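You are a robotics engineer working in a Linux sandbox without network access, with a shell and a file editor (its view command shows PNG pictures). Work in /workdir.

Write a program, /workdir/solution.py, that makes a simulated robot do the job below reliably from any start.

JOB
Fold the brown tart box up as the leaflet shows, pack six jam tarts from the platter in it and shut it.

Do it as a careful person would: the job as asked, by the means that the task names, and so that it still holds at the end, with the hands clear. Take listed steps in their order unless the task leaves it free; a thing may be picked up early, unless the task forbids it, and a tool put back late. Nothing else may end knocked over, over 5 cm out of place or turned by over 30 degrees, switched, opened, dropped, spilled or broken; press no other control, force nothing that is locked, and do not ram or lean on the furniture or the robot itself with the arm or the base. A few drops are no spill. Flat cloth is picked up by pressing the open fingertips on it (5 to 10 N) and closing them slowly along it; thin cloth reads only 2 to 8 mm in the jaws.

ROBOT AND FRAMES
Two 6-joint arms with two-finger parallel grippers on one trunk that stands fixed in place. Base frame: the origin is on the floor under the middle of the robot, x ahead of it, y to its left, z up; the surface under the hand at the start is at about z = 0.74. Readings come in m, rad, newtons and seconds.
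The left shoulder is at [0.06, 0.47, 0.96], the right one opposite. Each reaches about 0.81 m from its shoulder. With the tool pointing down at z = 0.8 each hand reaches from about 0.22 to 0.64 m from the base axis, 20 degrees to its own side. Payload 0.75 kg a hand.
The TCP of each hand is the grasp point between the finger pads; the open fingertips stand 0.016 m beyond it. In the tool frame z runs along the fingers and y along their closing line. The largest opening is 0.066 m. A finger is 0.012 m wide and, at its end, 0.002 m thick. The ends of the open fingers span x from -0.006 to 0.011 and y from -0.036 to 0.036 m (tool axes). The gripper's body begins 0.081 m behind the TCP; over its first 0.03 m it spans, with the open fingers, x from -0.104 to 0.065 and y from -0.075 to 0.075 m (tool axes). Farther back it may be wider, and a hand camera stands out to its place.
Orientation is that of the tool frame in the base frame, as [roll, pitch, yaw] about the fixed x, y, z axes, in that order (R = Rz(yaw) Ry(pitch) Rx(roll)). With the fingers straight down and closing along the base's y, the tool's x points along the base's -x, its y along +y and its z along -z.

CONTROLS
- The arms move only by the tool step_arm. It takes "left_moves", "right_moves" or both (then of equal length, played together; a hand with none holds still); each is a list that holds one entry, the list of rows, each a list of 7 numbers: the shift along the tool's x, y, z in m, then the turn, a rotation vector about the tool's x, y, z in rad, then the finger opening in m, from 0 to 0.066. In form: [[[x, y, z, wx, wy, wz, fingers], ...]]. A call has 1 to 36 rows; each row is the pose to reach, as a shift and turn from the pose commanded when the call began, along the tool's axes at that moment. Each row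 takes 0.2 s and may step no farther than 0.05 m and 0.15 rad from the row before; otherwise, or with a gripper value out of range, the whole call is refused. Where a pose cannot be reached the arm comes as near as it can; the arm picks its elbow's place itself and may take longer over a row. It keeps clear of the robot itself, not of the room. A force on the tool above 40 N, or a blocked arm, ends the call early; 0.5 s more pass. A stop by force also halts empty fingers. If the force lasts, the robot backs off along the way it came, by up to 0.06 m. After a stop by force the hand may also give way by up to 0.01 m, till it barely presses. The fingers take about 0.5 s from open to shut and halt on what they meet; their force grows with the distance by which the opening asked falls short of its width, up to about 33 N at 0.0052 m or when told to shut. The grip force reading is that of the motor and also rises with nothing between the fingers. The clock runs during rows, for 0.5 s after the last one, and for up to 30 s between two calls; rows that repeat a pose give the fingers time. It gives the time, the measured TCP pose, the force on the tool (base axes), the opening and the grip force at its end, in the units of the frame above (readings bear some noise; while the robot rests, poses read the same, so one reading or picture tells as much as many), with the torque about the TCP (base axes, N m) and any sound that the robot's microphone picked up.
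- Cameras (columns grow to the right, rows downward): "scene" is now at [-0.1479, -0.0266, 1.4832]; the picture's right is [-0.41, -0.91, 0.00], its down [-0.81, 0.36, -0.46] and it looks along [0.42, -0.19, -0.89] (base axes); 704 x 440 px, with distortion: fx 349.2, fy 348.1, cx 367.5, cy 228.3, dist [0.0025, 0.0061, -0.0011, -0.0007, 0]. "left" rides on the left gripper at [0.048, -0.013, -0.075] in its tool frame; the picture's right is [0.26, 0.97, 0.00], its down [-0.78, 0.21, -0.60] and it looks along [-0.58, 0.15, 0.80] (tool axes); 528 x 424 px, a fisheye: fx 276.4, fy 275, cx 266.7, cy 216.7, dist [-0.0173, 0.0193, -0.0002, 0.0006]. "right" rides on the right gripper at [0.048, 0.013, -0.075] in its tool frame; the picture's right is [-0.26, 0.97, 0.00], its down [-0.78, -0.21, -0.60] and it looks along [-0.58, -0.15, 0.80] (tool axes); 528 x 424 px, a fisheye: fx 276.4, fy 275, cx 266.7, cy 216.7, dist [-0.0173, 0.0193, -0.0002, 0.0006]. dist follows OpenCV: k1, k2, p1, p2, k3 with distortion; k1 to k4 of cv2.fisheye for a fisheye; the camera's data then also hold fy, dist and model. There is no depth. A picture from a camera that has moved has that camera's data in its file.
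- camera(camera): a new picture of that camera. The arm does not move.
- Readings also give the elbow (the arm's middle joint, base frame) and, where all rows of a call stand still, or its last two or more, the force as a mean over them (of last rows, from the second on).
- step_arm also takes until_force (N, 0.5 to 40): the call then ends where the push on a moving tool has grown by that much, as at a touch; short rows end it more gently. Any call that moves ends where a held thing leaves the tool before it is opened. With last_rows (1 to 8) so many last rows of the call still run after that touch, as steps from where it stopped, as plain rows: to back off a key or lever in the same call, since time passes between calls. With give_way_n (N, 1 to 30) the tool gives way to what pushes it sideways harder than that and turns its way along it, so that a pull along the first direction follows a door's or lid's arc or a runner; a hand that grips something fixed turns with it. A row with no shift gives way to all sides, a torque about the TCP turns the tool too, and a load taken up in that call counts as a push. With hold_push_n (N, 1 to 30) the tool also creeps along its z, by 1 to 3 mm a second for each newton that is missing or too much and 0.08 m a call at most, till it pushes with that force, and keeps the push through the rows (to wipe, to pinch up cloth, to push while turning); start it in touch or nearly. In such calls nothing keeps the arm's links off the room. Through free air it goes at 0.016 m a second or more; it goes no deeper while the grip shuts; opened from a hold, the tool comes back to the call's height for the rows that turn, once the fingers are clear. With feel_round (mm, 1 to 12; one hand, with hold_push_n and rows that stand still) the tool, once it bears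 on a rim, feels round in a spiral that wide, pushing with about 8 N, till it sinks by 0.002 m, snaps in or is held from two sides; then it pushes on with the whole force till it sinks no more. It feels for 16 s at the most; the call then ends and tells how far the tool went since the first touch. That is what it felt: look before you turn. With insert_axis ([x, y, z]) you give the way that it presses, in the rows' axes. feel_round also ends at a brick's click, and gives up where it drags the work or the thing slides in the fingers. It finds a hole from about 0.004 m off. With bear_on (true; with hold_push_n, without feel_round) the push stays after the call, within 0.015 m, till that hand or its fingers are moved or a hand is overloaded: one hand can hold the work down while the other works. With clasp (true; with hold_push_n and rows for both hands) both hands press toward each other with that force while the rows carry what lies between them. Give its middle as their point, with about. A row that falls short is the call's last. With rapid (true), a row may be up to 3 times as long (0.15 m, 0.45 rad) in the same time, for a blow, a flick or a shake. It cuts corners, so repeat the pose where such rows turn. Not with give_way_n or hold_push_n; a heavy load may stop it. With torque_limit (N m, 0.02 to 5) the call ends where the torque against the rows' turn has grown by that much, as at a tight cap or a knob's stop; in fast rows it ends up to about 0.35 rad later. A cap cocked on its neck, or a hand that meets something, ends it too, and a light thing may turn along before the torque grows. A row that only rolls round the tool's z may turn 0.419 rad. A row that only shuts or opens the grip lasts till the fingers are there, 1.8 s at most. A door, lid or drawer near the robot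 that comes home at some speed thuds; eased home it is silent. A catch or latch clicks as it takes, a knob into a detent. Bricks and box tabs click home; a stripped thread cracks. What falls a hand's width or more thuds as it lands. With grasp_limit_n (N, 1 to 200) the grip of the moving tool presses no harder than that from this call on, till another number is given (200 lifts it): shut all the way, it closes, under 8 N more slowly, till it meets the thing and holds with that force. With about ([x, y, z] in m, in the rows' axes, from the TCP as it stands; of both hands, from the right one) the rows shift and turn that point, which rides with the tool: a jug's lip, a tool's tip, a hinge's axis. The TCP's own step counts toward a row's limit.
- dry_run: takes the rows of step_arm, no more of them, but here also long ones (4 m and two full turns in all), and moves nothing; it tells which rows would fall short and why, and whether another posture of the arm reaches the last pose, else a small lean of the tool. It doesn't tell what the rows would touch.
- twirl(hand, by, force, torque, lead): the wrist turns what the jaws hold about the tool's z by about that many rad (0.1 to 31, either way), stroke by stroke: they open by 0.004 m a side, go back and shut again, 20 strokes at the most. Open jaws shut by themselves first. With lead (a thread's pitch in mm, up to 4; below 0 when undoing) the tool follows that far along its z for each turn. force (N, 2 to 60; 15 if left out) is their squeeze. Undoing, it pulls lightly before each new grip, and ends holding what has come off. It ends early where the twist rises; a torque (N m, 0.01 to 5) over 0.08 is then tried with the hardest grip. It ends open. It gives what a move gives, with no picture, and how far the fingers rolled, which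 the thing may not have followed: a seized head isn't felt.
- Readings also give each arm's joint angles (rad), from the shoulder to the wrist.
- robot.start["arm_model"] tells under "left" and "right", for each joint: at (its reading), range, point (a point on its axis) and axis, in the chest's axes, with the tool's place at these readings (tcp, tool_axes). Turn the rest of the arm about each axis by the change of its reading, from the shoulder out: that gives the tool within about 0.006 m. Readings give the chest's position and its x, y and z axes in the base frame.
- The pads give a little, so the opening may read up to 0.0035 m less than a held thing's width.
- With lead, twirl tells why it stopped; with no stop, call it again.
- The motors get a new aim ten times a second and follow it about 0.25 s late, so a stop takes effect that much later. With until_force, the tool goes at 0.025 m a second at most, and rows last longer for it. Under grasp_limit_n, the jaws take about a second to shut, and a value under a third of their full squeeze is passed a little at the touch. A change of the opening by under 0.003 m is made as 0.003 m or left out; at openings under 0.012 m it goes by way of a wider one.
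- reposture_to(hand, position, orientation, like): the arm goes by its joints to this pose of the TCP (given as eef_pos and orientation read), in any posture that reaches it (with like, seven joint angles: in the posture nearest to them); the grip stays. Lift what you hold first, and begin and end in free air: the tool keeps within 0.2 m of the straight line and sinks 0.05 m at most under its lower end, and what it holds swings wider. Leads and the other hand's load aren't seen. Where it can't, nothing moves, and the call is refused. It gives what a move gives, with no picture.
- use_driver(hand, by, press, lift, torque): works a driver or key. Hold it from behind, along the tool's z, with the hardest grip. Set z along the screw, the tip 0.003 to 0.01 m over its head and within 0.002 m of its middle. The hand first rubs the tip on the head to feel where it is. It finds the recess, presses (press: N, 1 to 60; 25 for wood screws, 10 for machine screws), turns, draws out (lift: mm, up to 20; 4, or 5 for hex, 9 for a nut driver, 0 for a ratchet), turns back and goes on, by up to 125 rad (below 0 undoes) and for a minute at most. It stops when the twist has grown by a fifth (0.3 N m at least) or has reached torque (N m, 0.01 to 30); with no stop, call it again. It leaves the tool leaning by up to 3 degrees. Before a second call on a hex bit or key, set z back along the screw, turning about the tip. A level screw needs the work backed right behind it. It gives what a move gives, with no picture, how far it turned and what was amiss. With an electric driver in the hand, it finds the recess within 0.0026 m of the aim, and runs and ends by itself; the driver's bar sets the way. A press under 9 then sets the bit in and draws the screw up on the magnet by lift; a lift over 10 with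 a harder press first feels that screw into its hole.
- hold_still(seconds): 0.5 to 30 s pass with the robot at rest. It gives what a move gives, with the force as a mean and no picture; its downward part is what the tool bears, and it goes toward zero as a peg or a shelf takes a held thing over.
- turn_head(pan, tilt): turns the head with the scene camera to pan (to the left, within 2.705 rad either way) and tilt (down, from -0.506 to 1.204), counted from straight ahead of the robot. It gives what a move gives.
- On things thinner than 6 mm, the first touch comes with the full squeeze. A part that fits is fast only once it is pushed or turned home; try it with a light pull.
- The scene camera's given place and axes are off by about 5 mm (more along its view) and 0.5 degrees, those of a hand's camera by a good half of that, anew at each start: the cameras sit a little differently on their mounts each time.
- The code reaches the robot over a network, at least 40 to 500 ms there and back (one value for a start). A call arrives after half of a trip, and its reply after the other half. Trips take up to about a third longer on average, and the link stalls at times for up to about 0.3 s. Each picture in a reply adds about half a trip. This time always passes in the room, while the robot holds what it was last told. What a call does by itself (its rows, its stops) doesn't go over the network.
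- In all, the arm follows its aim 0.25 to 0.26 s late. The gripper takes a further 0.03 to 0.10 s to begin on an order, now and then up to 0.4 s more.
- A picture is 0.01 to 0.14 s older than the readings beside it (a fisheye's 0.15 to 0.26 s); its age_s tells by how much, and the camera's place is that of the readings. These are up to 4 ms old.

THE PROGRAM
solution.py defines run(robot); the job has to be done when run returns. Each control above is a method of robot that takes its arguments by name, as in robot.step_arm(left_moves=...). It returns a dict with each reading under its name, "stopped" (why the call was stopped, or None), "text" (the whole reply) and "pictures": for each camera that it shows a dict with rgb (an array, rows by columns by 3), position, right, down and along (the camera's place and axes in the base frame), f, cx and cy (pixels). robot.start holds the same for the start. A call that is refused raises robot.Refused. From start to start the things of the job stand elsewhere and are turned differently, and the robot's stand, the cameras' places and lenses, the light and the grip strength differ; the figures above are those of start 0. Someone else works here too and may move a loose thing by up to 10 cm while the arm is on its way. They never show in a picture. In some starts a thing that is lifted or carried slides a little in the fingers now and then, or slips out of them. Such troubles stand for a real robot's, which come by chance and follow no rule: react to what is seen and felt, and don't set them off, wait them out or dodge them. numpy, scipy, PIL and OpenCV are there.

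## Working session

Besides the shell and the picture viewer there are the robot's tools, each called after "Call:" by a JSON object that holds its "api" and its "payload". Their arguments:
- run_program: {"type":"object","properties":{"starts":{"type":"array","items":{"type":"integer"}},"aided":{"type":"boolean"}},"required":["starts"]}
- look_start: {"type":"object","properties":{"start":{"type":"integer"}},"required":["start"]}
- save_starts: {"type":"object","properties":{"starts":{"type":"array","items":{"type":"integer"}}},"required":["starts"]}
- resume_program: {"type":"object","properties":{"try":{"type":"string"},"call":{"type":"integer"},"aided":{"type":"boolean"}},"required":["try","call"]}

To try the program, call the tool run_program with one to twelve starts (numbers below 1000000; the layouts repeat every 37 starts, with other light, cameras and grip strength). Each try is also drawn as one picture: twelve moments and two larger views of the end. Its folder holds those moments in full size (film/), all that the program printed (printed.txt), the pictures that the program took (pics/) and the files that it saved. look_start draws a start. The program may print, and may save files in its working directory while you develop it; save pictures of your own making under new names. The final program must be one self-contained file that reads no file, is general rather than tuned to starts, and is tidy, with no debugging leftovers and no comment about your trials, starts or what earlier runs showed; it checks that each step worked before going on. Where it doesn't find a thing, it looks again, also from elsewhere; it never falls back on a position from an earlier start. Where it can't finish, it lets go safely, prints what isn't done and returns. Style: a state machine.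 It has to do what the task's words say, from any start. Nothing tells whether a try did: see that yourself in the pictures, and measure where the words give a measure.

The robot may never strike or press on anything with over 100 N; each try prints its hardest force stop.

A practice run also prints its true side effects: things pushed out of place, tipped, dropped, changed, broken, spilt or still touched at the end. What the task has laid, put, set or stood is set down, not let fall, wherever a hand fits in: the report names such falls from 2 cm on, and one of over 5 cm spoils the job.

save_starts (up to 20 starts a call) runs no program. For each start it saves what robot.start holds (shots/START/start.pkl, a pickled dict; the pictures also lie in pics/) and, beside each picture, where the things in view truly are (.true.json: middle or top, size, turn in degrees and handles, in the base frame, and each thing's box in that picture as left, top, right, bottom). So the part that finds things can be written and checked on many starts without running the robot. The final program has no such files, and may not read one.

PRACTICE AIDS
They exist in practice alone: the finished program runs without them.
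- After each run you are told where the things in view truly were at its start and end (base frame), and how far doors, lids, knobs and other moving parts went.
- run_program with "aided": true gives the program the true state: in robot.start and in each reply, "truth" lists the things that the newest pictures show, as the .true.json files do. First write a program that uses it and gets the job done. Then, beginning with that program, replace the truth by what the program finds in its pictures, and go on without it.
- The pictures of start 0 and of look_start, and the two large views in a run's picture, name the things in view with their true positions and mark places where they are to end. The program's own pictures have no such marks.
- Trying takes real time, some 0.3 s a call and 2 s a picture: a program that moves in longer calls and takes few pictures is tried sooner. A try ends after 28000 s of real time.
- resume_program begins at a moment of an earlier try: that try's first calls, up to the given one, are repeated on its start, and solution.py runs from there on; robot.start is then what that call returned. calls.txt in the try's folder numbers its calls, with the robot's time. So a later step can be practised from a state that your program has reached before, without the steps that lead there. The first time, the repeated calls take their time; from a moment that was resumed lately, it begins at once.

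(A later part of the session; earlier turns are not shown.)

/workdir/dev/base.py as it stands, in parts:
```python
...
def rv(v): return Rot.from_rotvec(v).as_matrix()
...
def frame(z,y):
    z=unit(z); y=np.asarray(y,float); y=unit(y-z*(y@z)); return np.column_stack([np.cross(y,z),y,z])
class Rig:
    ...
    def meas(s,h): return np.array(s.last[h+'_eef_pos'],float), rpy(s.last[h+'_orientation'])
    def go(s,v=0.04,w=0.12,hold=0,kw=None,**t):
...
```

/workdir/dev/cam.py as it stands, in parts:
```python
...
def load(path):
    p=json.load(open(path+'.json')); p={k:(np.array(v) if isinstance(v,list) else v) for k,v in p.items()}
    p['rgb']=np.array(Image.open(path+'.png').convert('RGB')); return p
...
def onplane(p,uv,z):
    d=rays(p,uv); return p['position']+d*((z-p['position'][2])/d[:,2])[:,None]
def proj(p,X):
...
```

View /tmp/m.png

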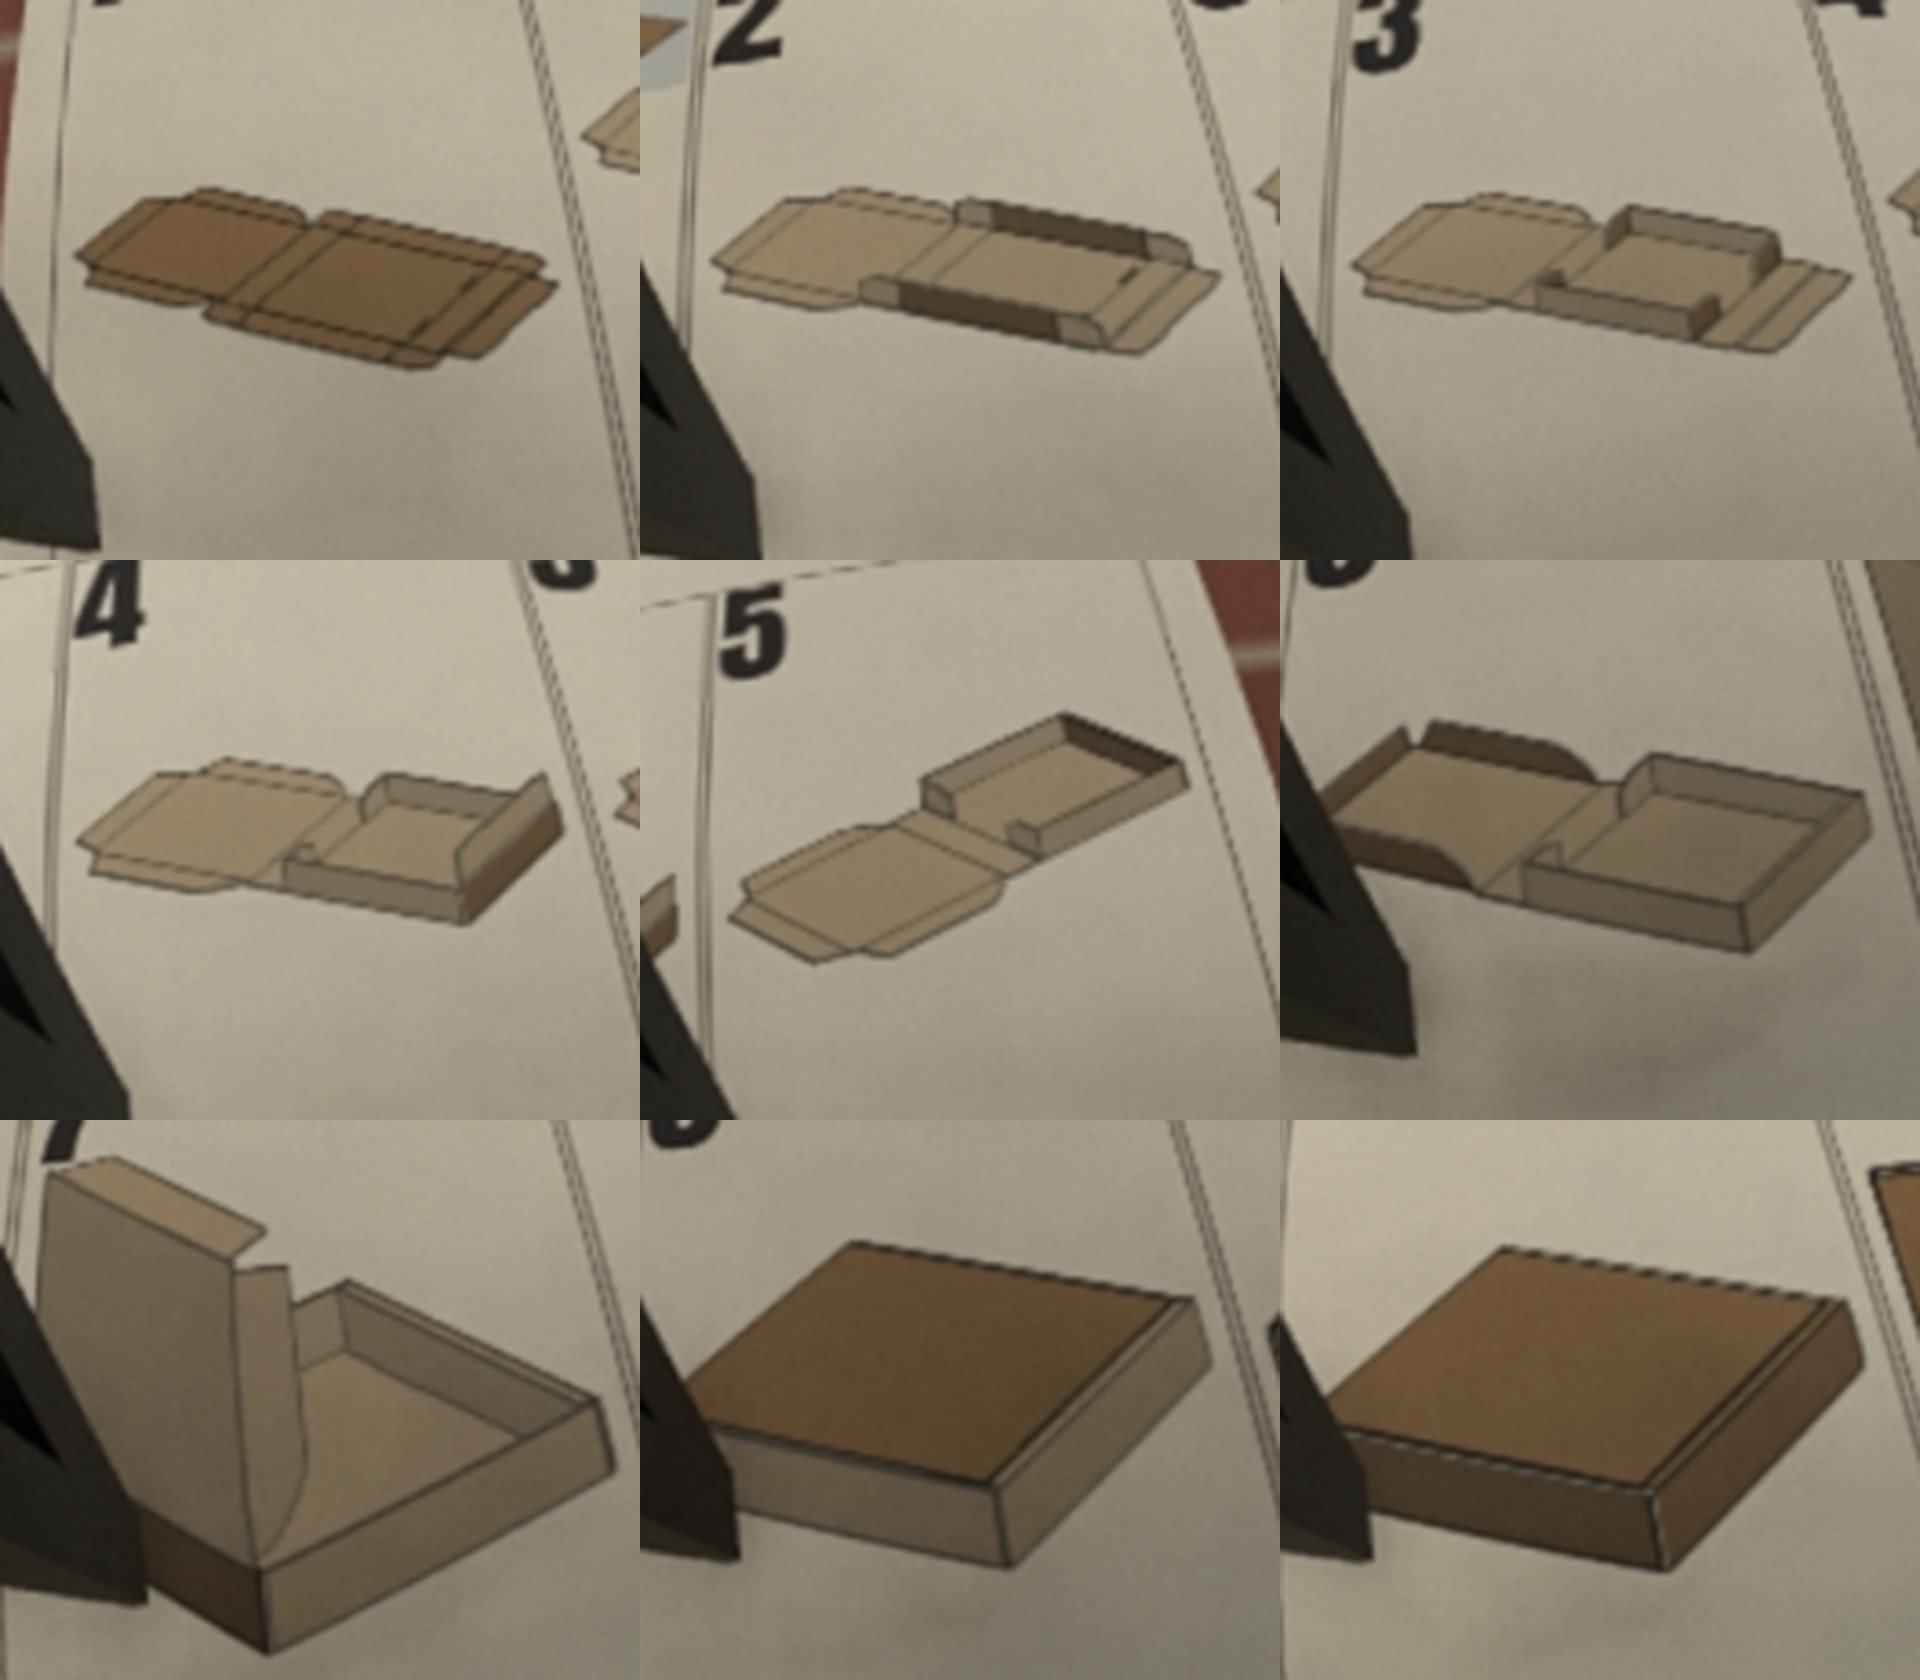

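```bash
cd /workdir; python3 -c "
import pkgutil;print([m.name for m in pkgutil.iter_modules() if 'site-packages' in str(m.module_finder)])
import cv2,scipy,numpy;print(cv2.__version__,scipy.__version__,numpy.__version__)"; which gcc g++ cc
python3 - <<'EOF'
import json,pickle,numpy as np,collections
np.set_printoptions(precision=4,suppress=True)
acc=collections.defaultdict(list)
for i in range(37):
    T={}
    for c in ['scene','left','right']:
        for t in json.load(open(f'/workdir/shots/{i}/pics/000_{c}.true.json'))['things']: T[t['name']]=t
    b=T['brown tart box']; c=np.array(b['centre'])
    f=T.get('brown tart box inner wall') or T.get('brown tart box front wall')
    if f is None: continue
    d=np.array(f['centre'])-c; a=np.arctan2(d[1],d[0])-np.pi/2
    R=np.array([[np.cos(a),-np.sin(a),0],[np.sin(a),np.cos(a),0],[0,0,1]])
    for k,t in T.items():
        if 'pivot' in t:
            acc[k].append(np.r_[(np.array(t['pivot'])-c)@R,(np.array(t['centre'])-c)@R,(np.array(t.get('handles',[c])[0])-c)@R,np.array(t['axis'])@R,t['now']])
    if 'leaflet' in T: print(i,T['leaflet'])
for k,v in acc.items(): print(k[15:].ljust(16),len(v),np.mean(v,0)[[0,1,3,4,6,7,9,10,12]],np.std(v,0)[[0,1,12]])
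EOF
cat dev/base.py > solution.py; cat >> solution.py <<'EOF'
def run(robot):
    import os
    print(os.getcwd(), os.path.exists('/workdir/dev/base.py'))
    g=Rig(robot)
    D=frame([0,0,-1],[0,1,0])
    R=frame([-0.35,0,-0.9],[0,1,0])
    r=g.go(left=([0.3,0.45,1.05],D,None),right=([0.35,-0.25,0.95],R,None))
    for p in ([.40,-.25,.90],[.40,-.12,.84],[.30,-.14,.80],[.30,-.36,.80],[.35,-.5,.86],[.5,-.5,.82]):
        r=g.go(right=(p,R,None),hold=2)
        print(r['stopped'],r['right_eef_pos'],r['right_orientation'],r['right_joint angles'])
        robot.camera(camera='right')
    r=g.go(right=([.4,-.3,.9],D,0.0),hold=3);robot.camera(camera='right');robot.camera(camera='scene')
    r=g.go(right=([.4,-.3,.9],D,0.03),hold=3);robot.camera(camera='right')
    print(r['text'])
EOF
```

```text
['OpenGL', 'PIL', 'absl', 'etils', 'fsspec', 'glfw', 'importlib_resources', 'mujoco', 'numpy', 'scipy', 'typing_extensions', 'zipp']
4.12.0 1.16.1 2.3.5
inner wall       37 [ 0.      0.1515  0.      0.1728  0.      0.1859  1.0004 -0.0005  0.    ] [0.0004 0.0004 0.    ]
wall top         37 [-0.      0.1447  0.0001  0.1482  0.      0.      1.0004 -0.0005  0.    ] [0.0004 0.0003 0.    ]
front wall       37 [ 0.      0.1017  0.      0.1234  0.      0.      1.0004 -0.0005 -0.0027] [0.0003 0.0003 0.0162]
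right front ear  37 [-0.1187  0.0983 -0.118   0.1255 -0.1138  0.1463  1.0004 -0.0005  0.    ] [0.0003 0.0005 0.    ]
left front ear   25 [ 0.1187  0.0982  0.1182  0.1254  0.1092  0.1462  1.0003 -0.001   0.    ] [0.0004 0.0005 0.    ]
right side       37 [-0.0965  0.0001 -0.1182  0.      0.      0.      0.0005  1.0004  0.    ] [0.0004 0.0006 0.    ]
left side        20 [ 0.0964 -0.      0.1182 -0.      0.      0.     -0.0012 -1.0009  0.    ] [0.0004 0.0003 0.    ]
right back ear   15 [-0.119  -0.0982 -0.118  -0.1225 -0.1138 -0.1405 -0.9999  0.0001  0.    ] [0.0007 0.0006 0.    ]
back wall        13 [-0.0001 -0.1016 -0.0001 -0.1232  0.      0.     -1.0005  0.0003  0.    ] [0.0008 0.0004 0.    ]which: no gcc in (/usr/local/sbin:/usr/local/bin:/usr/sbin:/usr/bin:/sbin:/bin)
which: no g++ in (/usr/local/sbin:/usr/local/bin:/usr/sbin:/usr/bin:/sbin:/bin)
which: no cc in (/usr/local/sbin:/usr/local/bin:/usr/sbin:/usr/bin:/sbin:/bin)
```

Call:
{"api": "run_program", "payload": {"starts": [6]}}

```text
start 6: the program ran to its end; ended at 21 s after 18 calls; force stops 0; side effects: none; picture: runs/006_start6/film.png
truly, at the start (base frame, m): brown tart box middle [0.374, -0.242, 0.741], turned -170.0 degrees; jam tart middle [0.372, 0.052, 0.761], turned -72.0 degrees; brown tart box inside top [0.375, -0.243, 0.743], turned -170.0 degrees; jam tart middle [0.289, 0.142, 0.761], turned -46.0 degrees; jam tart middle [0.466, 0.135, 0.761], turned -12.0 degrees; jam tart middle [0.373, 0.14, 0.761], turned -88.0 degrees; jam tart middle [0.458, 0.048, 0.761], turned -48.0 degrees; jam tart middle [0.281, 0.06, 0.761], turned -58.0 degrees; platter middle [0.373, 0.097, 0.745], turned -93.0 degrees; brown tart box right front ear middle [0.237, -0.137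, 0.741], turned to 0.0 degrees (shut 90.0, open 0.0); brown tart box wall top middle [0.35, -0.095, 0.741], turned to 0.0 degrees (shut 90.0, open 0.0); brown tart box inner wall middle [0.346, -0.071, 0.741], turned to 0.0 degrees (shut 90.0, open 0.0); brown tart box front wall middle [0.354, -0.12, 0.741], turned to -0.0 degrees (shut 90.0, open 0.0); brown tart box right side middle [0.258, -0.261, 0.741], turned to 0.0 degrees (shut 90.0, open 0.0); brown tart box left front ear middle [0.47, -0.098, 0.741], turned to 0.0 degrees (shut 90.0, open 0.0); brown tart box left side middle [0.491, -0.222, 0.741], turned to 0.0 degrees (shut 90.0, open 0.0)
truly, at the end (base frame, m): brown tart box middle [0.374, -0.242, 0.741], turned -170.0 degrees; jam tart middle [0.372, 0.052, 0.761], turned -72.0 degrees; brown tart box inside top [0.375, -0.243, 0.743], turned -170.0 degrees; jam tart middle [0.289, 0.142, 0.761], turned -46.0 degrees; jam tart middle [0.466, 0.135, 0.761], turned -12.0 degrees; jam tart middle [0.373, 0.14, 0.761], turned -88.0 degrees; jam tart middle [0.458, 0.048, 0.761], turned -48.0 degrees; jam tart middle [0.281, 0.06, 0.761], turned -58.0 degrees; brown tart box back wall middle [0.395, -0.363, 0.741], turned to -0.0 degrees (shut 90.0, open 0.0); brown tart box left back ear middle [0.511, -0.343, 0.741], turned to 0.0 degrees (shut 90.0, open 0.0); brown tart box left side middle [0.491, -0.222, 0.741], turned to 0.0 degrees (shut 90.0, open 0.0); brown tart box right back ear middle [0.278, -0.382, 0.741], turned to 0.0 degrees (shut 90.0, open 0.0); brown tart box right side middle [0.258, -0.261, 0.741], turned to 0.0 degrees (shut 90.0, open 0.0); brown tart box lid middle [0.414, -0.48, 0.741], turned to 0.0 degrees (shut 90.0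, open 0.0); brown tart box front wall middle [0.354, -0.12, 0.741], turned to -0.0 degrees (shut 90.0, open 0.0); brown tart box left lid wing middle [0.522, -0.464, 0.741], turned to 0.0 degrees (shut 90.0, open 0.0)
truly, parts that move: brown tart box right front ear turns from 90 (shut) to 0 (open) degrees: 0 at the start, 0 to 0 on the way, 0 at the end; brown tart box wall top turns from 90 (shut) to 0 (open) degrees: 0 at the start, 0 to 0 on the way, 0 at the end; brown tart box inner wall turns from 90 (shut) to 0 (open) degrees: 0 at the start, 0 to 0 on the way, 0 at the end; brown tart box front wall turns from 90 (shut) to 0 (open) degrees: -0 at the start, -0 to -0 on the way, -0 at the end; brown tart box right side turns from 90 (shut) to 0 (open) degrees: 0 at the start, 0 to 0 on the way, 0 at the end; brown tart box left front ear turns from 90 (shut) to 0 (open) degrees: 0 at the start, 0 to 0 on the way, 0 at the end; brown tart box left side turns from 90 (shut) to 0 (open) degrees: 0 at the start, 0 to 0 on the way, 0 at the end; brown tart box back wall turns from 90 (shut) to 0 (open) degrees: -0 at the start, -0 to -0 on the way, -0 at the end
/workdir/runs/006_start6 True
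None [0.3955, -0.2485, 0.9015] [3.134, -0.379, -3.14] [0.494, 0.464, 0.0, 1.497, 0.183, 1.515, 0.45]
None [0.3985, -0.1198, 0.8422] [3.136, -0.372, -3.133] [0.705, 0.799, 0.0, 1.107, 0.241, 1.525, 0.651]
None [0.3008, -0.1396, 0.7964] [-3.138, -0.379, -3.138] [0.812, 0.62, 0.0, 1.625, 0.29, 1.183, 0.656]
None [0.2994, -0.3566, 0.7975] [3.129, -0.379, -3.138] [0.34, 0.333, 0.0, 2.173, 0.161, 1.0, 0.229]
None [0.3467, -0.4936, 0.8549] [3.119, -0.384, -3.135] [-0.077, 0.258, 0.0, 2.018, -0.009, 1.25, -0.075]
None [0.4972, -0.4987, 0.8175] [3.119, -0.377, -3.133] [-0.065, 0.738, 0.0, 1.312, -0.003, 1.47, -0.068]
clock: 20.7
left_eef_pos: [0.298, 0.4497, 1.0479]
left_orientation: [-3.128, 0.0, -3.14]
left_ft_force: [-0.1, -0.7, 0.6]
left_mean force: [1.25, -0.49, 0.29]
left_torque: [0.01, -0.03, 0.02]
left_grip_width: 0.0659
left_gripper_force: 0.1
left_joint angles: [0.072, -0.396, 0.0, 2.007, 0.014, 1.531, 0.073]
left_elbow: [-0.0011, 0.474, 1.2602]
right_eef_pos: [0.398, -0.2994, 0.8952]
right_orientation: [3.13, -0.014, -3.142]
right_ft_force: [3.5, 2.8, -0.8]
right_mean force: [3.37, 1.51, -0.71]
right_torque: [0.02, 0.02, 0.05]
right_grip_width: 0.03
right_gripper_force: 0.1
right_joint angles: [0.459, 0.202, 0.0, 1.881, 0.019, 1.066, 0.449]
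right_elbow: [0.1661, -0.418, 1.2421]
right joints allow a turn about the tool's z of: [2.618, -3.491]
chest position: [-0.0, 0.0002, 0.96]
chest axes: [[1.0, 0.0, 0.0], [0.0, 1.0, 0.0], [0.0, 0.0, 1.0]]
head pan, tilt: [-0.194, 1.016]
```

```bash
cd /workdir; cat > dev/mont.py <<'EOF'
import sys,glob
from PIL import Image, ImageDraw
def mont(files,cols=3,scale=1.0,out='/tmp/m.png'):
    ims=[Image.open(f).convert('RGB') for f in files]
    w=int(max(i.width for i in ims)*scale);h=int(max(i.height for i in ims)*scale)
    W=Image.new('RGB',(w*cols,h*((len(ims)+cols-1)//cols)))
    for k,(i,f) in enumerate(zip(ims,files)):
        i=i.resize((int(i.width*scale),int(i.height*scale)),Image.LANCZOS); ImageDraw.Draw(i).text((3,3),f.split('/')[-1],fill=(255,255,0))
        W.paste(i,(w*(k%cols),h*(k//cols)))
    W.save(out)
if __name__=='__main__':
    mont(sys.argv[3:],int(sys.argv[1]),float(sys.argv[2]))
EOF
python3 dev/mont.py 3 1.1 $(ls runs/006_start6/pics/0*.png | tail -n +4)
```

```text
(no output)
```

View /tmp/m.png

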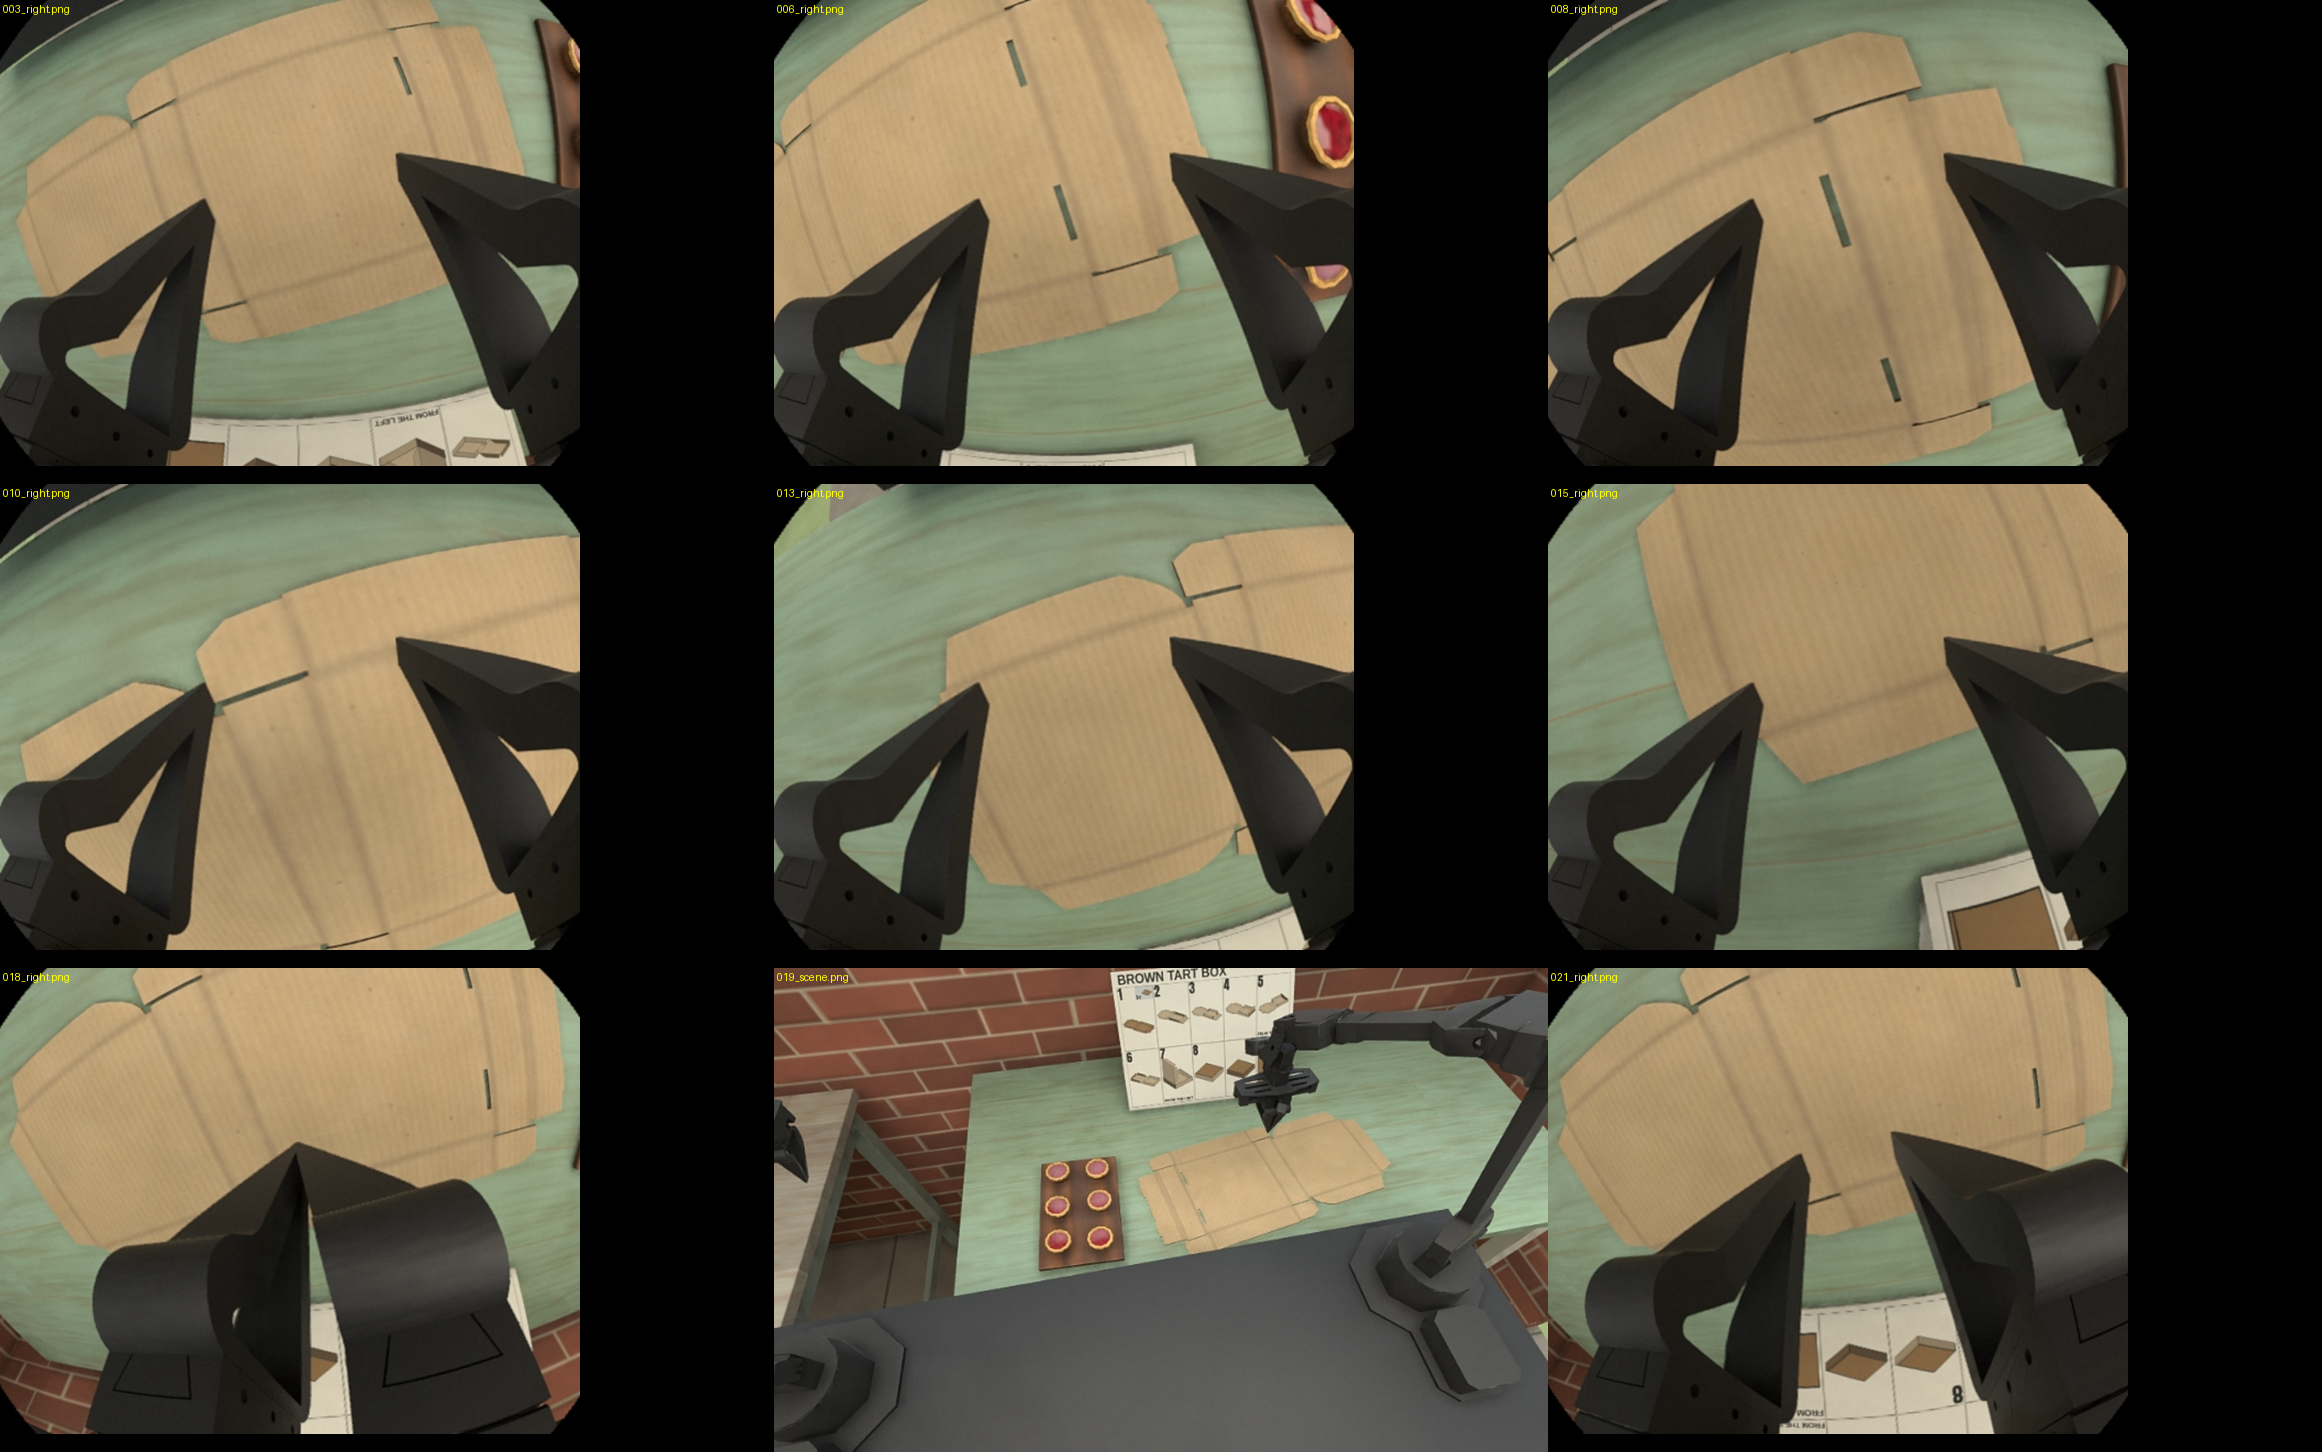

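```bash
cd /workdir; cat > dev/fit0.py <<'EOF'
import sys;sys.path.insert(0,'/workdir/dev')
from cam import *
from scipy.spatial.transform import Rotation as Rot
from scipy.ndimage import map_coordinates, gaussian_filter
from scipy.optimize import least_squares
half=np.array([(0,192),(35,192),(35,194),(65,194),(65,192),(92,192),(92,152),(98,152),(126,152.5),(138,136),(138,98),(140,98),(140,-98),(138,-98),(138,-132),(126,-146.5),(98,-146.5),(92,-146),(110,-158),(125,-190),(125,-322),(92,-334),(92,-338),(82,-372),(0,-372)])/1e3
def outline(half):
    P=np.r_[half,half[::-1]*[-1,1]]
    pts=[];tan=[]
    for a,b in zip(P[:-1],P[1:]):
        L=np.linalg.norm(b-a)
        if L<0.008: continue
        for t in np.arange(0.002,L-0.001,0.004): pts.append(a+(b-a)*t/L);tan.append((b-a)/L)
    return np.array(pts),np.array(tan)
def card(rgb):
    f=rgb.astype(np.float32); return (f[...,0]-f[...,1])/(f[...,0]+f[...,1]+10)
def moved(p,x):
    q=dict(p);R=Rot.from_rotvec(x[3:]).as_matrix()
    for k in('right','down','along'): q[k]=R@p[k]
    q['position']=p['position']+x[:3];return q
def fit(p,c,yaw,half,z=0.743):
    a=np.radians(yaw-180);R=np.array([[np.cos(a),-np.sin(a),0],[np.sin(a),np.cos(a),0],[0,0,1]])
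    pts,tan=outline(half)
    X=np.c_[pts,0*pts[:,0]]@R.T+[c[0],c[1],z];N=np.c_[-tan[:,1],tan[:,0],0*pts[:,0]]@R.T
    im=gaussian_filter(card(p['rgb']),0.8);dark=gaussian_filter(p['rgb'].max(2).astype(float),1)
    x=np.zeros(6)
    for rng in(40,30,20,10,5,3,3):
        q=moved(p,x);u=proj(q,X);t=proj(q,X+np.cross(N,[0,0,1])*1e-3)-u;n=np.c_[-t[:,1],t[:,0]];n/=np.linalg.norm(n,axis=1)[:,None]
        n*=np.sign(((proj(q,X+N*1e-3)-u)*n).sum(1))[:,None]
        s=np.arange(-rng,rng+.1,.5);uv=u[:,None]+n[:,None]*s[None,:,None]
        f=lambda I,o:map_coordinates(I,[uv[...,1]+o*n[:,None,1],uv[...,0]+o*n[:,None,0]],order=1,cval=0)
        g=f(im,-1.5)-f(im,1.5);g[(f(dark,3)<80)|(f(dark,-3)<80)|(f(im,3)>-.02)]=0
        k=g.argmax(1);ok=g.max(1)>0.07;tgt=u+n*s[k][:,None]
        r=least_squares(lambda x:np.r_[((proj(moved(p,x),X[ok])-tgt[ok])*n[ok]).sum(1),x[:3]/.02,x[3:]/.1],x,loss='soft_l1',f_scale=max(rng/10,.5));x=r.x
    return moved(p,x),x,ok.sum(),np.median(abs(r.fun)),R
if __name__=='__main__':
    c=(0.374,-0.242);S=3000
    gx,gy=np.meshgrid(np.arange(-.39,.21,1/S),np.arange(-.16,.16,1/S))
    acc=np.zeros(gx.shape+(3,));W=np.zeros(gx.shape)
    for n in('003','006','008','010','013','015','018','021'):
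        p=load(f'runs/006_start6/pics/{n}_right');q,x,k,e,R=fit(p,c,-170.3,half)
        print(n,x[:3]*1e3,np.degrees(x[3:]),k,e)
        X=np.c_[gy.ravel(),gx.ravel(),0*gx.ravel()]@R.T+[*c,.743]
        uv=proj(q,X).astype(np.float32).reshape(*gx.shape,2)
        o=cv2.remap(p['rgb'],uv[...,0],uv[...,1],cv2.INTER_CUBIC)
        m=cv2.erode((p['rgb'].max(2)>75).astype(np.uint8),np.ones((5,5)));m=cv2.remap(m,uv[...,0],uv[...,1],cv2.INTER_NEAREST)
        d=np.linalg.norm(X-q['position'],axis=1).reshape(gx.shape);w=m/d**12
        acc+=o*w[...,None];W+=w
    o=(acc/(W[...,None]+1e-9)).astype(np.uint8)
    P=np.r_[half,half[::-1]*[-1,1]]
    for a in P: cv2.circle(o,(int((a[1]+.39)*S),int((a[0]+.16)*S)),2,(255,0,0),-1)
    for v in np.arange(-.38,.21,.02):
        cv2.putText(o,str(round(v*1e3)),(int((v+.39)*S)-12,12),0,.4,(0,0,0))
        for w in np.arange(-.14,.15,.02): cv2.circle(o,(round((v+.39)*S),round((w+.16)*S)),1,(0,0,255),-1)
    Image.fromarray(o).save('/tmp/m.png')
EOF
python3 dev/fit0.py
```

```text
003 [  4.0577 -12.7507   5.2818] [2.1411 2.7224 4.9541] 271 0.5067915516618385
006 [  2.2252 -15.4367   7.1776] [1.7486 2.1079 5.2469] 147 0.4272045988066937
008 [  8.7398 -12.7731   6.5915] [0.6653 3.4923 5.0745] 123 0.06268888519449828
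010 [16.5228 -3.1982 15.5406] [2.8669 6.2676 4.2251] 128 0.4862814831406353
013 [22.5735 -3.8632 11.1488] [2.7784 6.1524 4.4337] 181 0.5089429725564658
015 [5.4175 1.2415 1.5311] [1.0162 3.3259 3.5401] 72 0.03831984899641337
018 [ 7.6048 -4.0925  2.2808] [-0.7126  3.2541  4.9247] 181 0.49162386570588035
021 [ 8.5614 -3.3909  2.13  ] [-0.8634  3.5777  5.037 ] 190 0.4679280605599956
```

View /tmp/m.png

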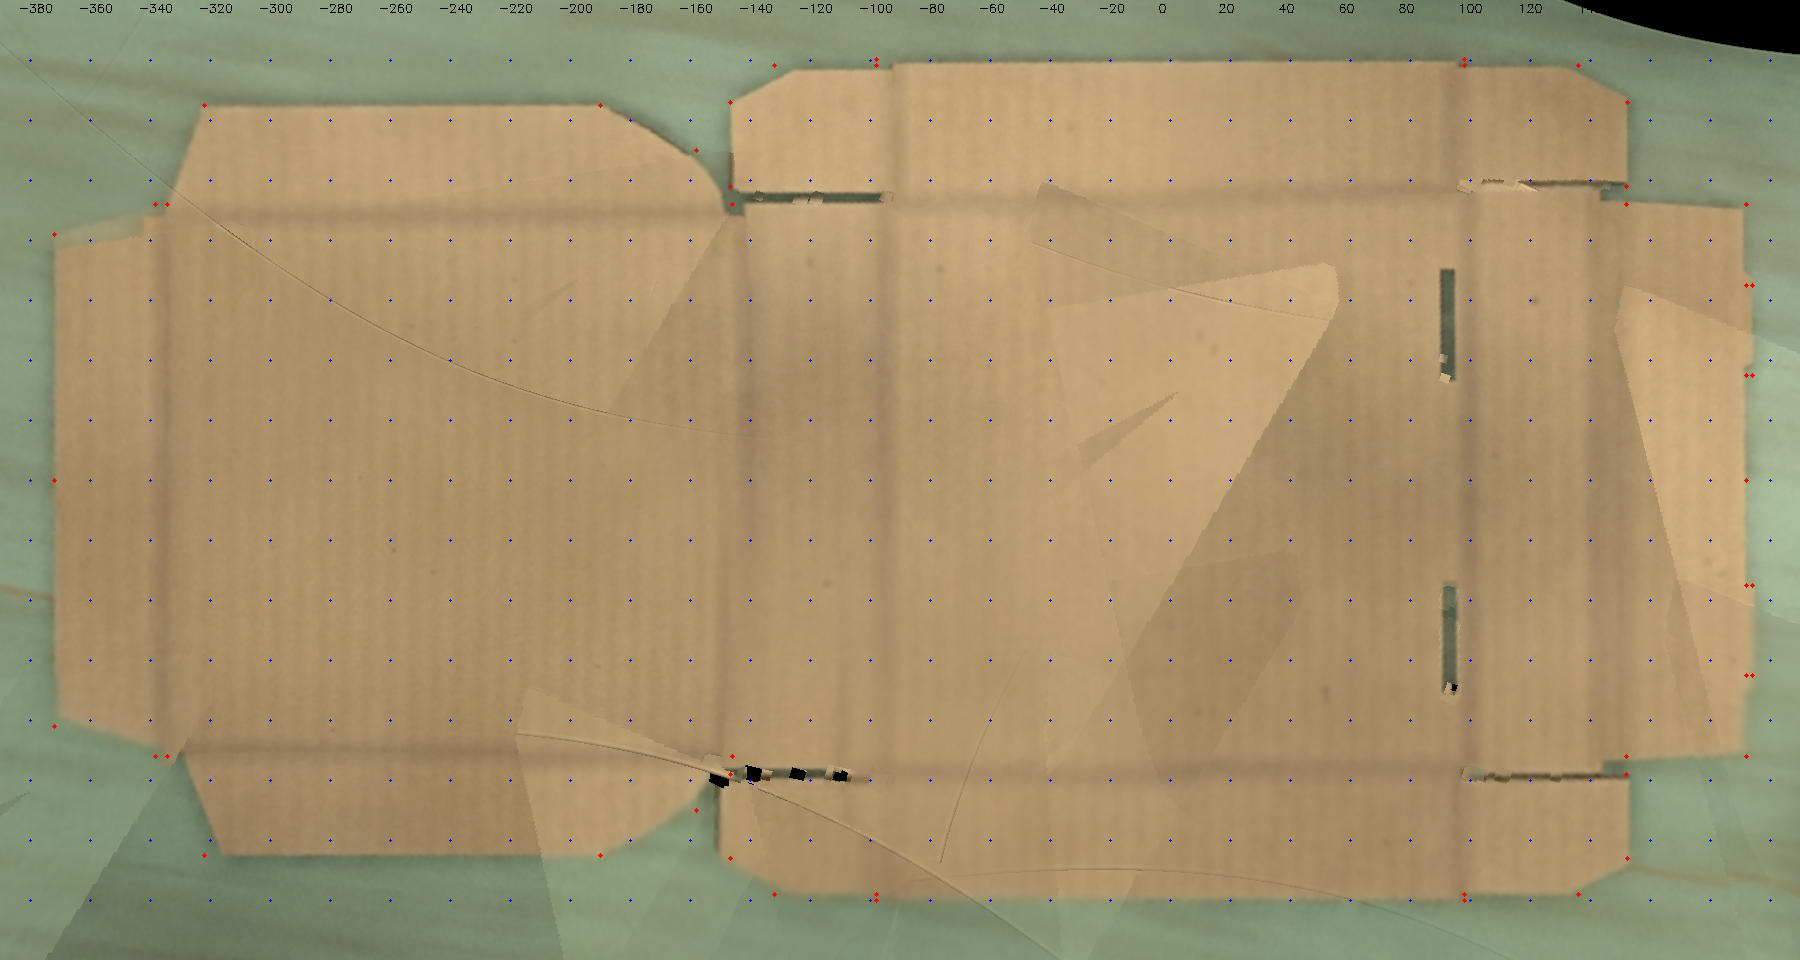

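```bash
cd /workdir; python3 - <<'EOF'
import pickle,numpy as np
from scipy.spatial.transform import Rotation as Rot
np.set_printoptions(precision=4,suppress=True,linewidth=200)
for i in (0,1,6,8):
  s=pickle.load(open(f'shots/{i}/start.pkl','rb'))
  for h in('left','right'):
    m=s['arm_model'][h];P=np.array(m['point']);A=np.array(m['axis']);t=np.array(m['tcp']);T=np.array(m['tool_axes']).T
    # undo to zero
    for j in (6,5,4,3,1,0):
        R=Rot.from_rotvec(-A[j]/np.linalg.norm(A[j])*m['at'][j]).as_matrix()
        for k in range(j+1,7): P[k]=P[j]+R@(P[k]-P[j]);A[k]=R@A[k]
        t=P[j]+R@(t-P[j]);T=R@T
    if i<2: print(h,np.c_[P,A][[0,1,3,4,5,6]],t,T,sep='\n')
    else: print(h,t,T.ravel())
import sys;sys.path.insert(0,'dev')
from cam import *
p=load('runs/004_start6/pics/007_scene')
for z in(.84,.86,.88): print(onplane(p,[(100,305),(600,221)],z))
p=load('shots/1/pics/000_scene')
print(onplane(p,[(245,224),(292,117),(655,150),(698,300)],.74))
for z in(.84,.86,.88): print(onplane(p,[(200,232),(600,318),(66,395)],z))
EOF
```

```text
left
[[ 0.06    0.47   -0.0481  0.      0.     -1.    ]
 [ 0.06    0.47    0.     -0.0001  1.      0.    ]
 [ 0.1195  0.47    0.3    -0.0001  1.      0.    ]
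 [ 0.1194  0.47    0.5001  0.0001  0.     -0.9999]
 [ 0.1195  0.47    0.6    -0.      1.      0.    ]
 [ 0.1195  0.47    0.7048  0.0002 -0.     -1.    ]]
[0.1194 0.47   0.7998]
[[ 1.      0.0007 -0.001 ]
 [-0.0008  1.      0.    ]
 [ 0.001   0.      1.    ]]
right
[[ 0.06   -0.47   -0.048   0.      0.      1.    ]
 [ 0.06   -0.47   -0.     -0.      1.      0.    ]
 [ 0.1195 -0.47    0.3    -0.      1.     -0.    ]
 [ 0.1196 -0.47    0.5001 -0.0001  0.      1.    ]
 [ 0.1196 -0.47    0.6    -0.0001  1.      0.    ]
 [ 0.1195 -0.47    0.7047 -0.0001 -0.      1.    ]]
[ 0.1194 -0.47    0.7997]
[[ 1.     -0.0008 -0.0009]
 [ 0.0008  1.     -0.    ]
 [ 0.0009 -0.      1.    ]]
left
[[ 0.06    0.47   -0.048   0.      0.     -1.    ]
 [ 0.06    0.47    0.      0.0001  1.      0.    ]
 [ 0.1196  0.4699  0.2999  0.0001  1.      0.    ]
 [ 0.1196  0.47    0.5    -0.0001 -0.     -1.0001]
 [ 0.1195  0.47    0.6     0.      1.     -0.    ]
 [ 0.1195  0.47    0.7047 -0.0001 -0.     -1.    ]]
[0.1195 0.4701 0.7997]
[[ 1.      0.0008 -0.0007]
 [-0.0008  1.      0.    ]
 [ 0.0008  0.      1.    ]]
right
[[ 0.06   -0.47   -0.0481  0.      0.      1.    ]
 [ 0.06   -0.47   -0.     -0.0001  1.      0.    ]
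 [ 0.1195 -0.47    0.3    -0.0001  1.      0.    ]
 [ 0.1195 -0.47    0.5    -0.0001 -0.0001  1.    ]
 [ 0.1195 -0.47    0.6001 -0.0002  1.      0.    ]
 [ 0.1195 -0.47    0.7049 -0.     -0.      1.    ]]
[ 0.1194 -0.47    0.7999]
[[ 1.     -0.0011 -0.0008]
 [ 0.0011  1.     -0.    ]
 [ 0.0008  0.0001  1.    ]]
left [0.1194 0.47   0.7997] [ 1.      0.0007 -0.0008 -0.0007  1.     -0.0001  0.0007  0.      1.    ]
right [ 0.1194 -0.47    0.7997] [ 1.     -0.0007 -0.0009  0.0007  1.      0.      0.0009 -0.0001  1.    ]
left [0.1195 0.47   0.7997] [ 1.      0.001  -0.0009 -0.0009  1.     -0.      0.0009 -0.      1.    ]
right [ 0.1195 -0.47    0.7997] [ 1.     -0.001  -0.0008  0.001   1.      0.      0.0008 -0.      1.    ]
[[ 0.1899  0.4105  0.84  ]
 [ 0.1818 -0.5626  0.84  ]]
[[ 0.1798  0.3975  0.86  ]
 [ 0.172  -0.5457  0.86  ]]
[[ 0.1697  0.3844  0.88  ]
 [ 0.1621 -0.5288  0.88  ]]
[[ 0.276   0.5198  0.74  ]
 [ 0.8436  0.5815  0.74  ]
 [ 0.9601 -0.8801  0.74  ]
 [ 0.3232 -0.7974  0.74  ]]
[[ 0.1684  0.5606  0.84  ]
 [ 0.164  -0.46    0.84  ]
 [-0.2356  0.6025  0.84  ]]
[[ 0.159   0.5439  0.86  ]
 [ 0.1548 -0.4454  0.86  ]
 [-0.2325  0.5845  0.86  ]]
[[ 0.1496  0.5271  0.88  ]
 [ 0.1456 -0.4307  0.88  ]
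 [-0.2295  0.5665  0.88  ]]
```

```bash
cd /workdir; cat > dev/kin.py <<'EOF'
import numpy as np
from scipy.spatial.transform import Rotation as Rot
SIDE={'left':1.0,'right':-1.0}
QMIN=np.array([-3.054,-1.815,0.035,-3.054,-1.832,-3.054]);QMAX=np.array([3.054,1.2217,3.106,3.054,2.199,3.054])
def Rz(a): c,s=np.cos(a),np.sin(a); return np.array([[c,-s,0],[s,c,0],[0,0,1.]])
def Ry(a): c,s=np.cos(a),np.sin(a); return np.array([[c,0,s],[0,1.,0],[-s,0,c]])
def Rx(a): c,s=np.cos(a),np.sin(a); return np.array([[1.,0,0],[0,c,-s],[0,s,c]])
def chain(h,q):
    k=-SIDE[h]; S=np.array([0.06,0.47*SIDE[h],0.96])
    R0=Rz(k*q[0]);R1=R0@Ry(q[1]);E=S+R1@[0.0595,0,0.3];R2=R1@Ry(q[2]);W=E+R2@[0,0,0.3]
    R3=R2@Rz(k*q[3]);R4=R3@Ry(q[4]);R5=R4@Rz(k*q[5]);p=W+R5[:,2]*0.1998
    return p,R5,np.array([S,S,E,W,W,W]),np.array([[0,0,k],R0[:,1],R0[:,1],k*R2[:,2],R3[:,1],k*R4[:,2]])
def fk(h,q): return chain(h,q)[:2]
def jac(h,q):
    p,R,P,A=chain(h,q); return np.r_[np.cross(A,p-P).T,A.T]
def ik(h,p,R,flip=False):
    k=-SIDE[h]; S=np.array([0.06,0.47*SIDE[h],0.96]); w=p-R[:,2]*0.1998-S
    a=np.hypot(.0595,.3);b=.3;d=np.linalg.norm(w);off=np.arctan2(.0595,.3)
    c=(d*d-a*a-b*b)/(2*a*b)
    if abs(c)>1: return None
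    e=np.arccos(c); yaw=np.arctan2(w[1],w[0])
    q1=np.arctan2(np.hypot(w[0],w[1]),w[2])-np.arctan2(b*np.sin(e),a+b*np.cos(e))-off; q2=e+off
    M=(Rz(yaw)@Ry(q1+q2)).T@R; s=-1 if flip else 1
    q4=s*np.arccos(np.clip(M[2,2],-1,1)); q3=np.arctan2(s*M[1,2],s*M[0,2]); q5=np.arctan2(s*M[2,1],-s*M[2,0])
    return np.array([k*yaw,q1,q2,k*q3,q4,k*q5])
def margin(q): return -1 if q is None else min((q-QMIN).min(),(QMAX-q).min())
EOF
cat > solution.py <<'EOF'
import sys;sys.path.insert(0,'/workdir/dev')
from base import *
from kin import *
def run(robot):
    g=Rig(robot);rng=np.random.default_rng(1)
    D=frame([0,0,-1],[0,1,0])
    b=[t for t in robot.start['truth'] if t['name']=='brown tart box'][0];c=np.array(b['centre']);B=Rz(np.radians(b['yaw']-180))
    log=[]
    def qq(h): return np.delete(g.last[h+'_joint angles'],2)
    for h,o,park in(('right','left',[0.3,0.45,1.05]),('left','right',[0.35,-0.5,1.05])):
        g.go(**{h:(g.cmd[h][0]*[1,1,0]+[0,0,1.0],g.cmd[h][1],None)})
        g.go(**{o:(g.cmd[o][0]*[1,1,0]+[0,0,1.05],g.cmd[o][1],None)})
        g.go(**{o:(park,D,None)})
        n=0
        while n<22:
            X=c+B@[rng.uniform(-.1,.1),rng.uniform(-.28,.15),rng.uniform(.05,.16)]
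            R=rv([rng.uniform(-.7,.7),rng.uniform(-.5,.6),0])@Rz(rng.uniform(-1.6,1.6))@D
            q=ik(h,X,R)
            if margin(q)<.1 or q[2]<.5 or q[4]<.3 or X[0]<.28 or X[0]>.52 or np.abs(q-qq(h)).max()>1.2: continue
            if R[:,2]@[0,0,-1]<.7 or (R@[-.58,0,.8])[2]>-.6: continue
            n+=1
            r=g.go(**{h:(X,R,None)},hold=1)
            pic=robot.camera(camera=h)['pictures'][h]
            log.append(dict(h=h,cmd=(X,R),meas=g.meas(h),q=qq(h),pic=pic,f=r[h+'_ft_force'],stop=r['stopped']))
            if 'reach' in r['text'] or r['stopped']: print(h,n,r['text'][-400:])
            if n%4==0:
                d=rng.normal(size=6);d/=np.linalg.norm(d)
                for sg in (1,-1):
                    X2,R2=fk(h,q+sg*np.array([.04,.03,.03,.1,.1,.1]))
                    g.go(**{h:(X2,R2,None)});r=g.go(**{h:(X,R,None)},hold=1)
                    pic=robot.camera(camera=h)['pictures'][h]
                    log.append(dict(h=h,cmd=(X,R),meas=g.meas(h),q=qq(h),pic=pic,f=r[h+'_ft_force'],stop=r['stopped'],sg=sg))
    pickle.dump((robot.start,log),open('log.pkl','wb'))
EOF
```

```text
(no output)
```

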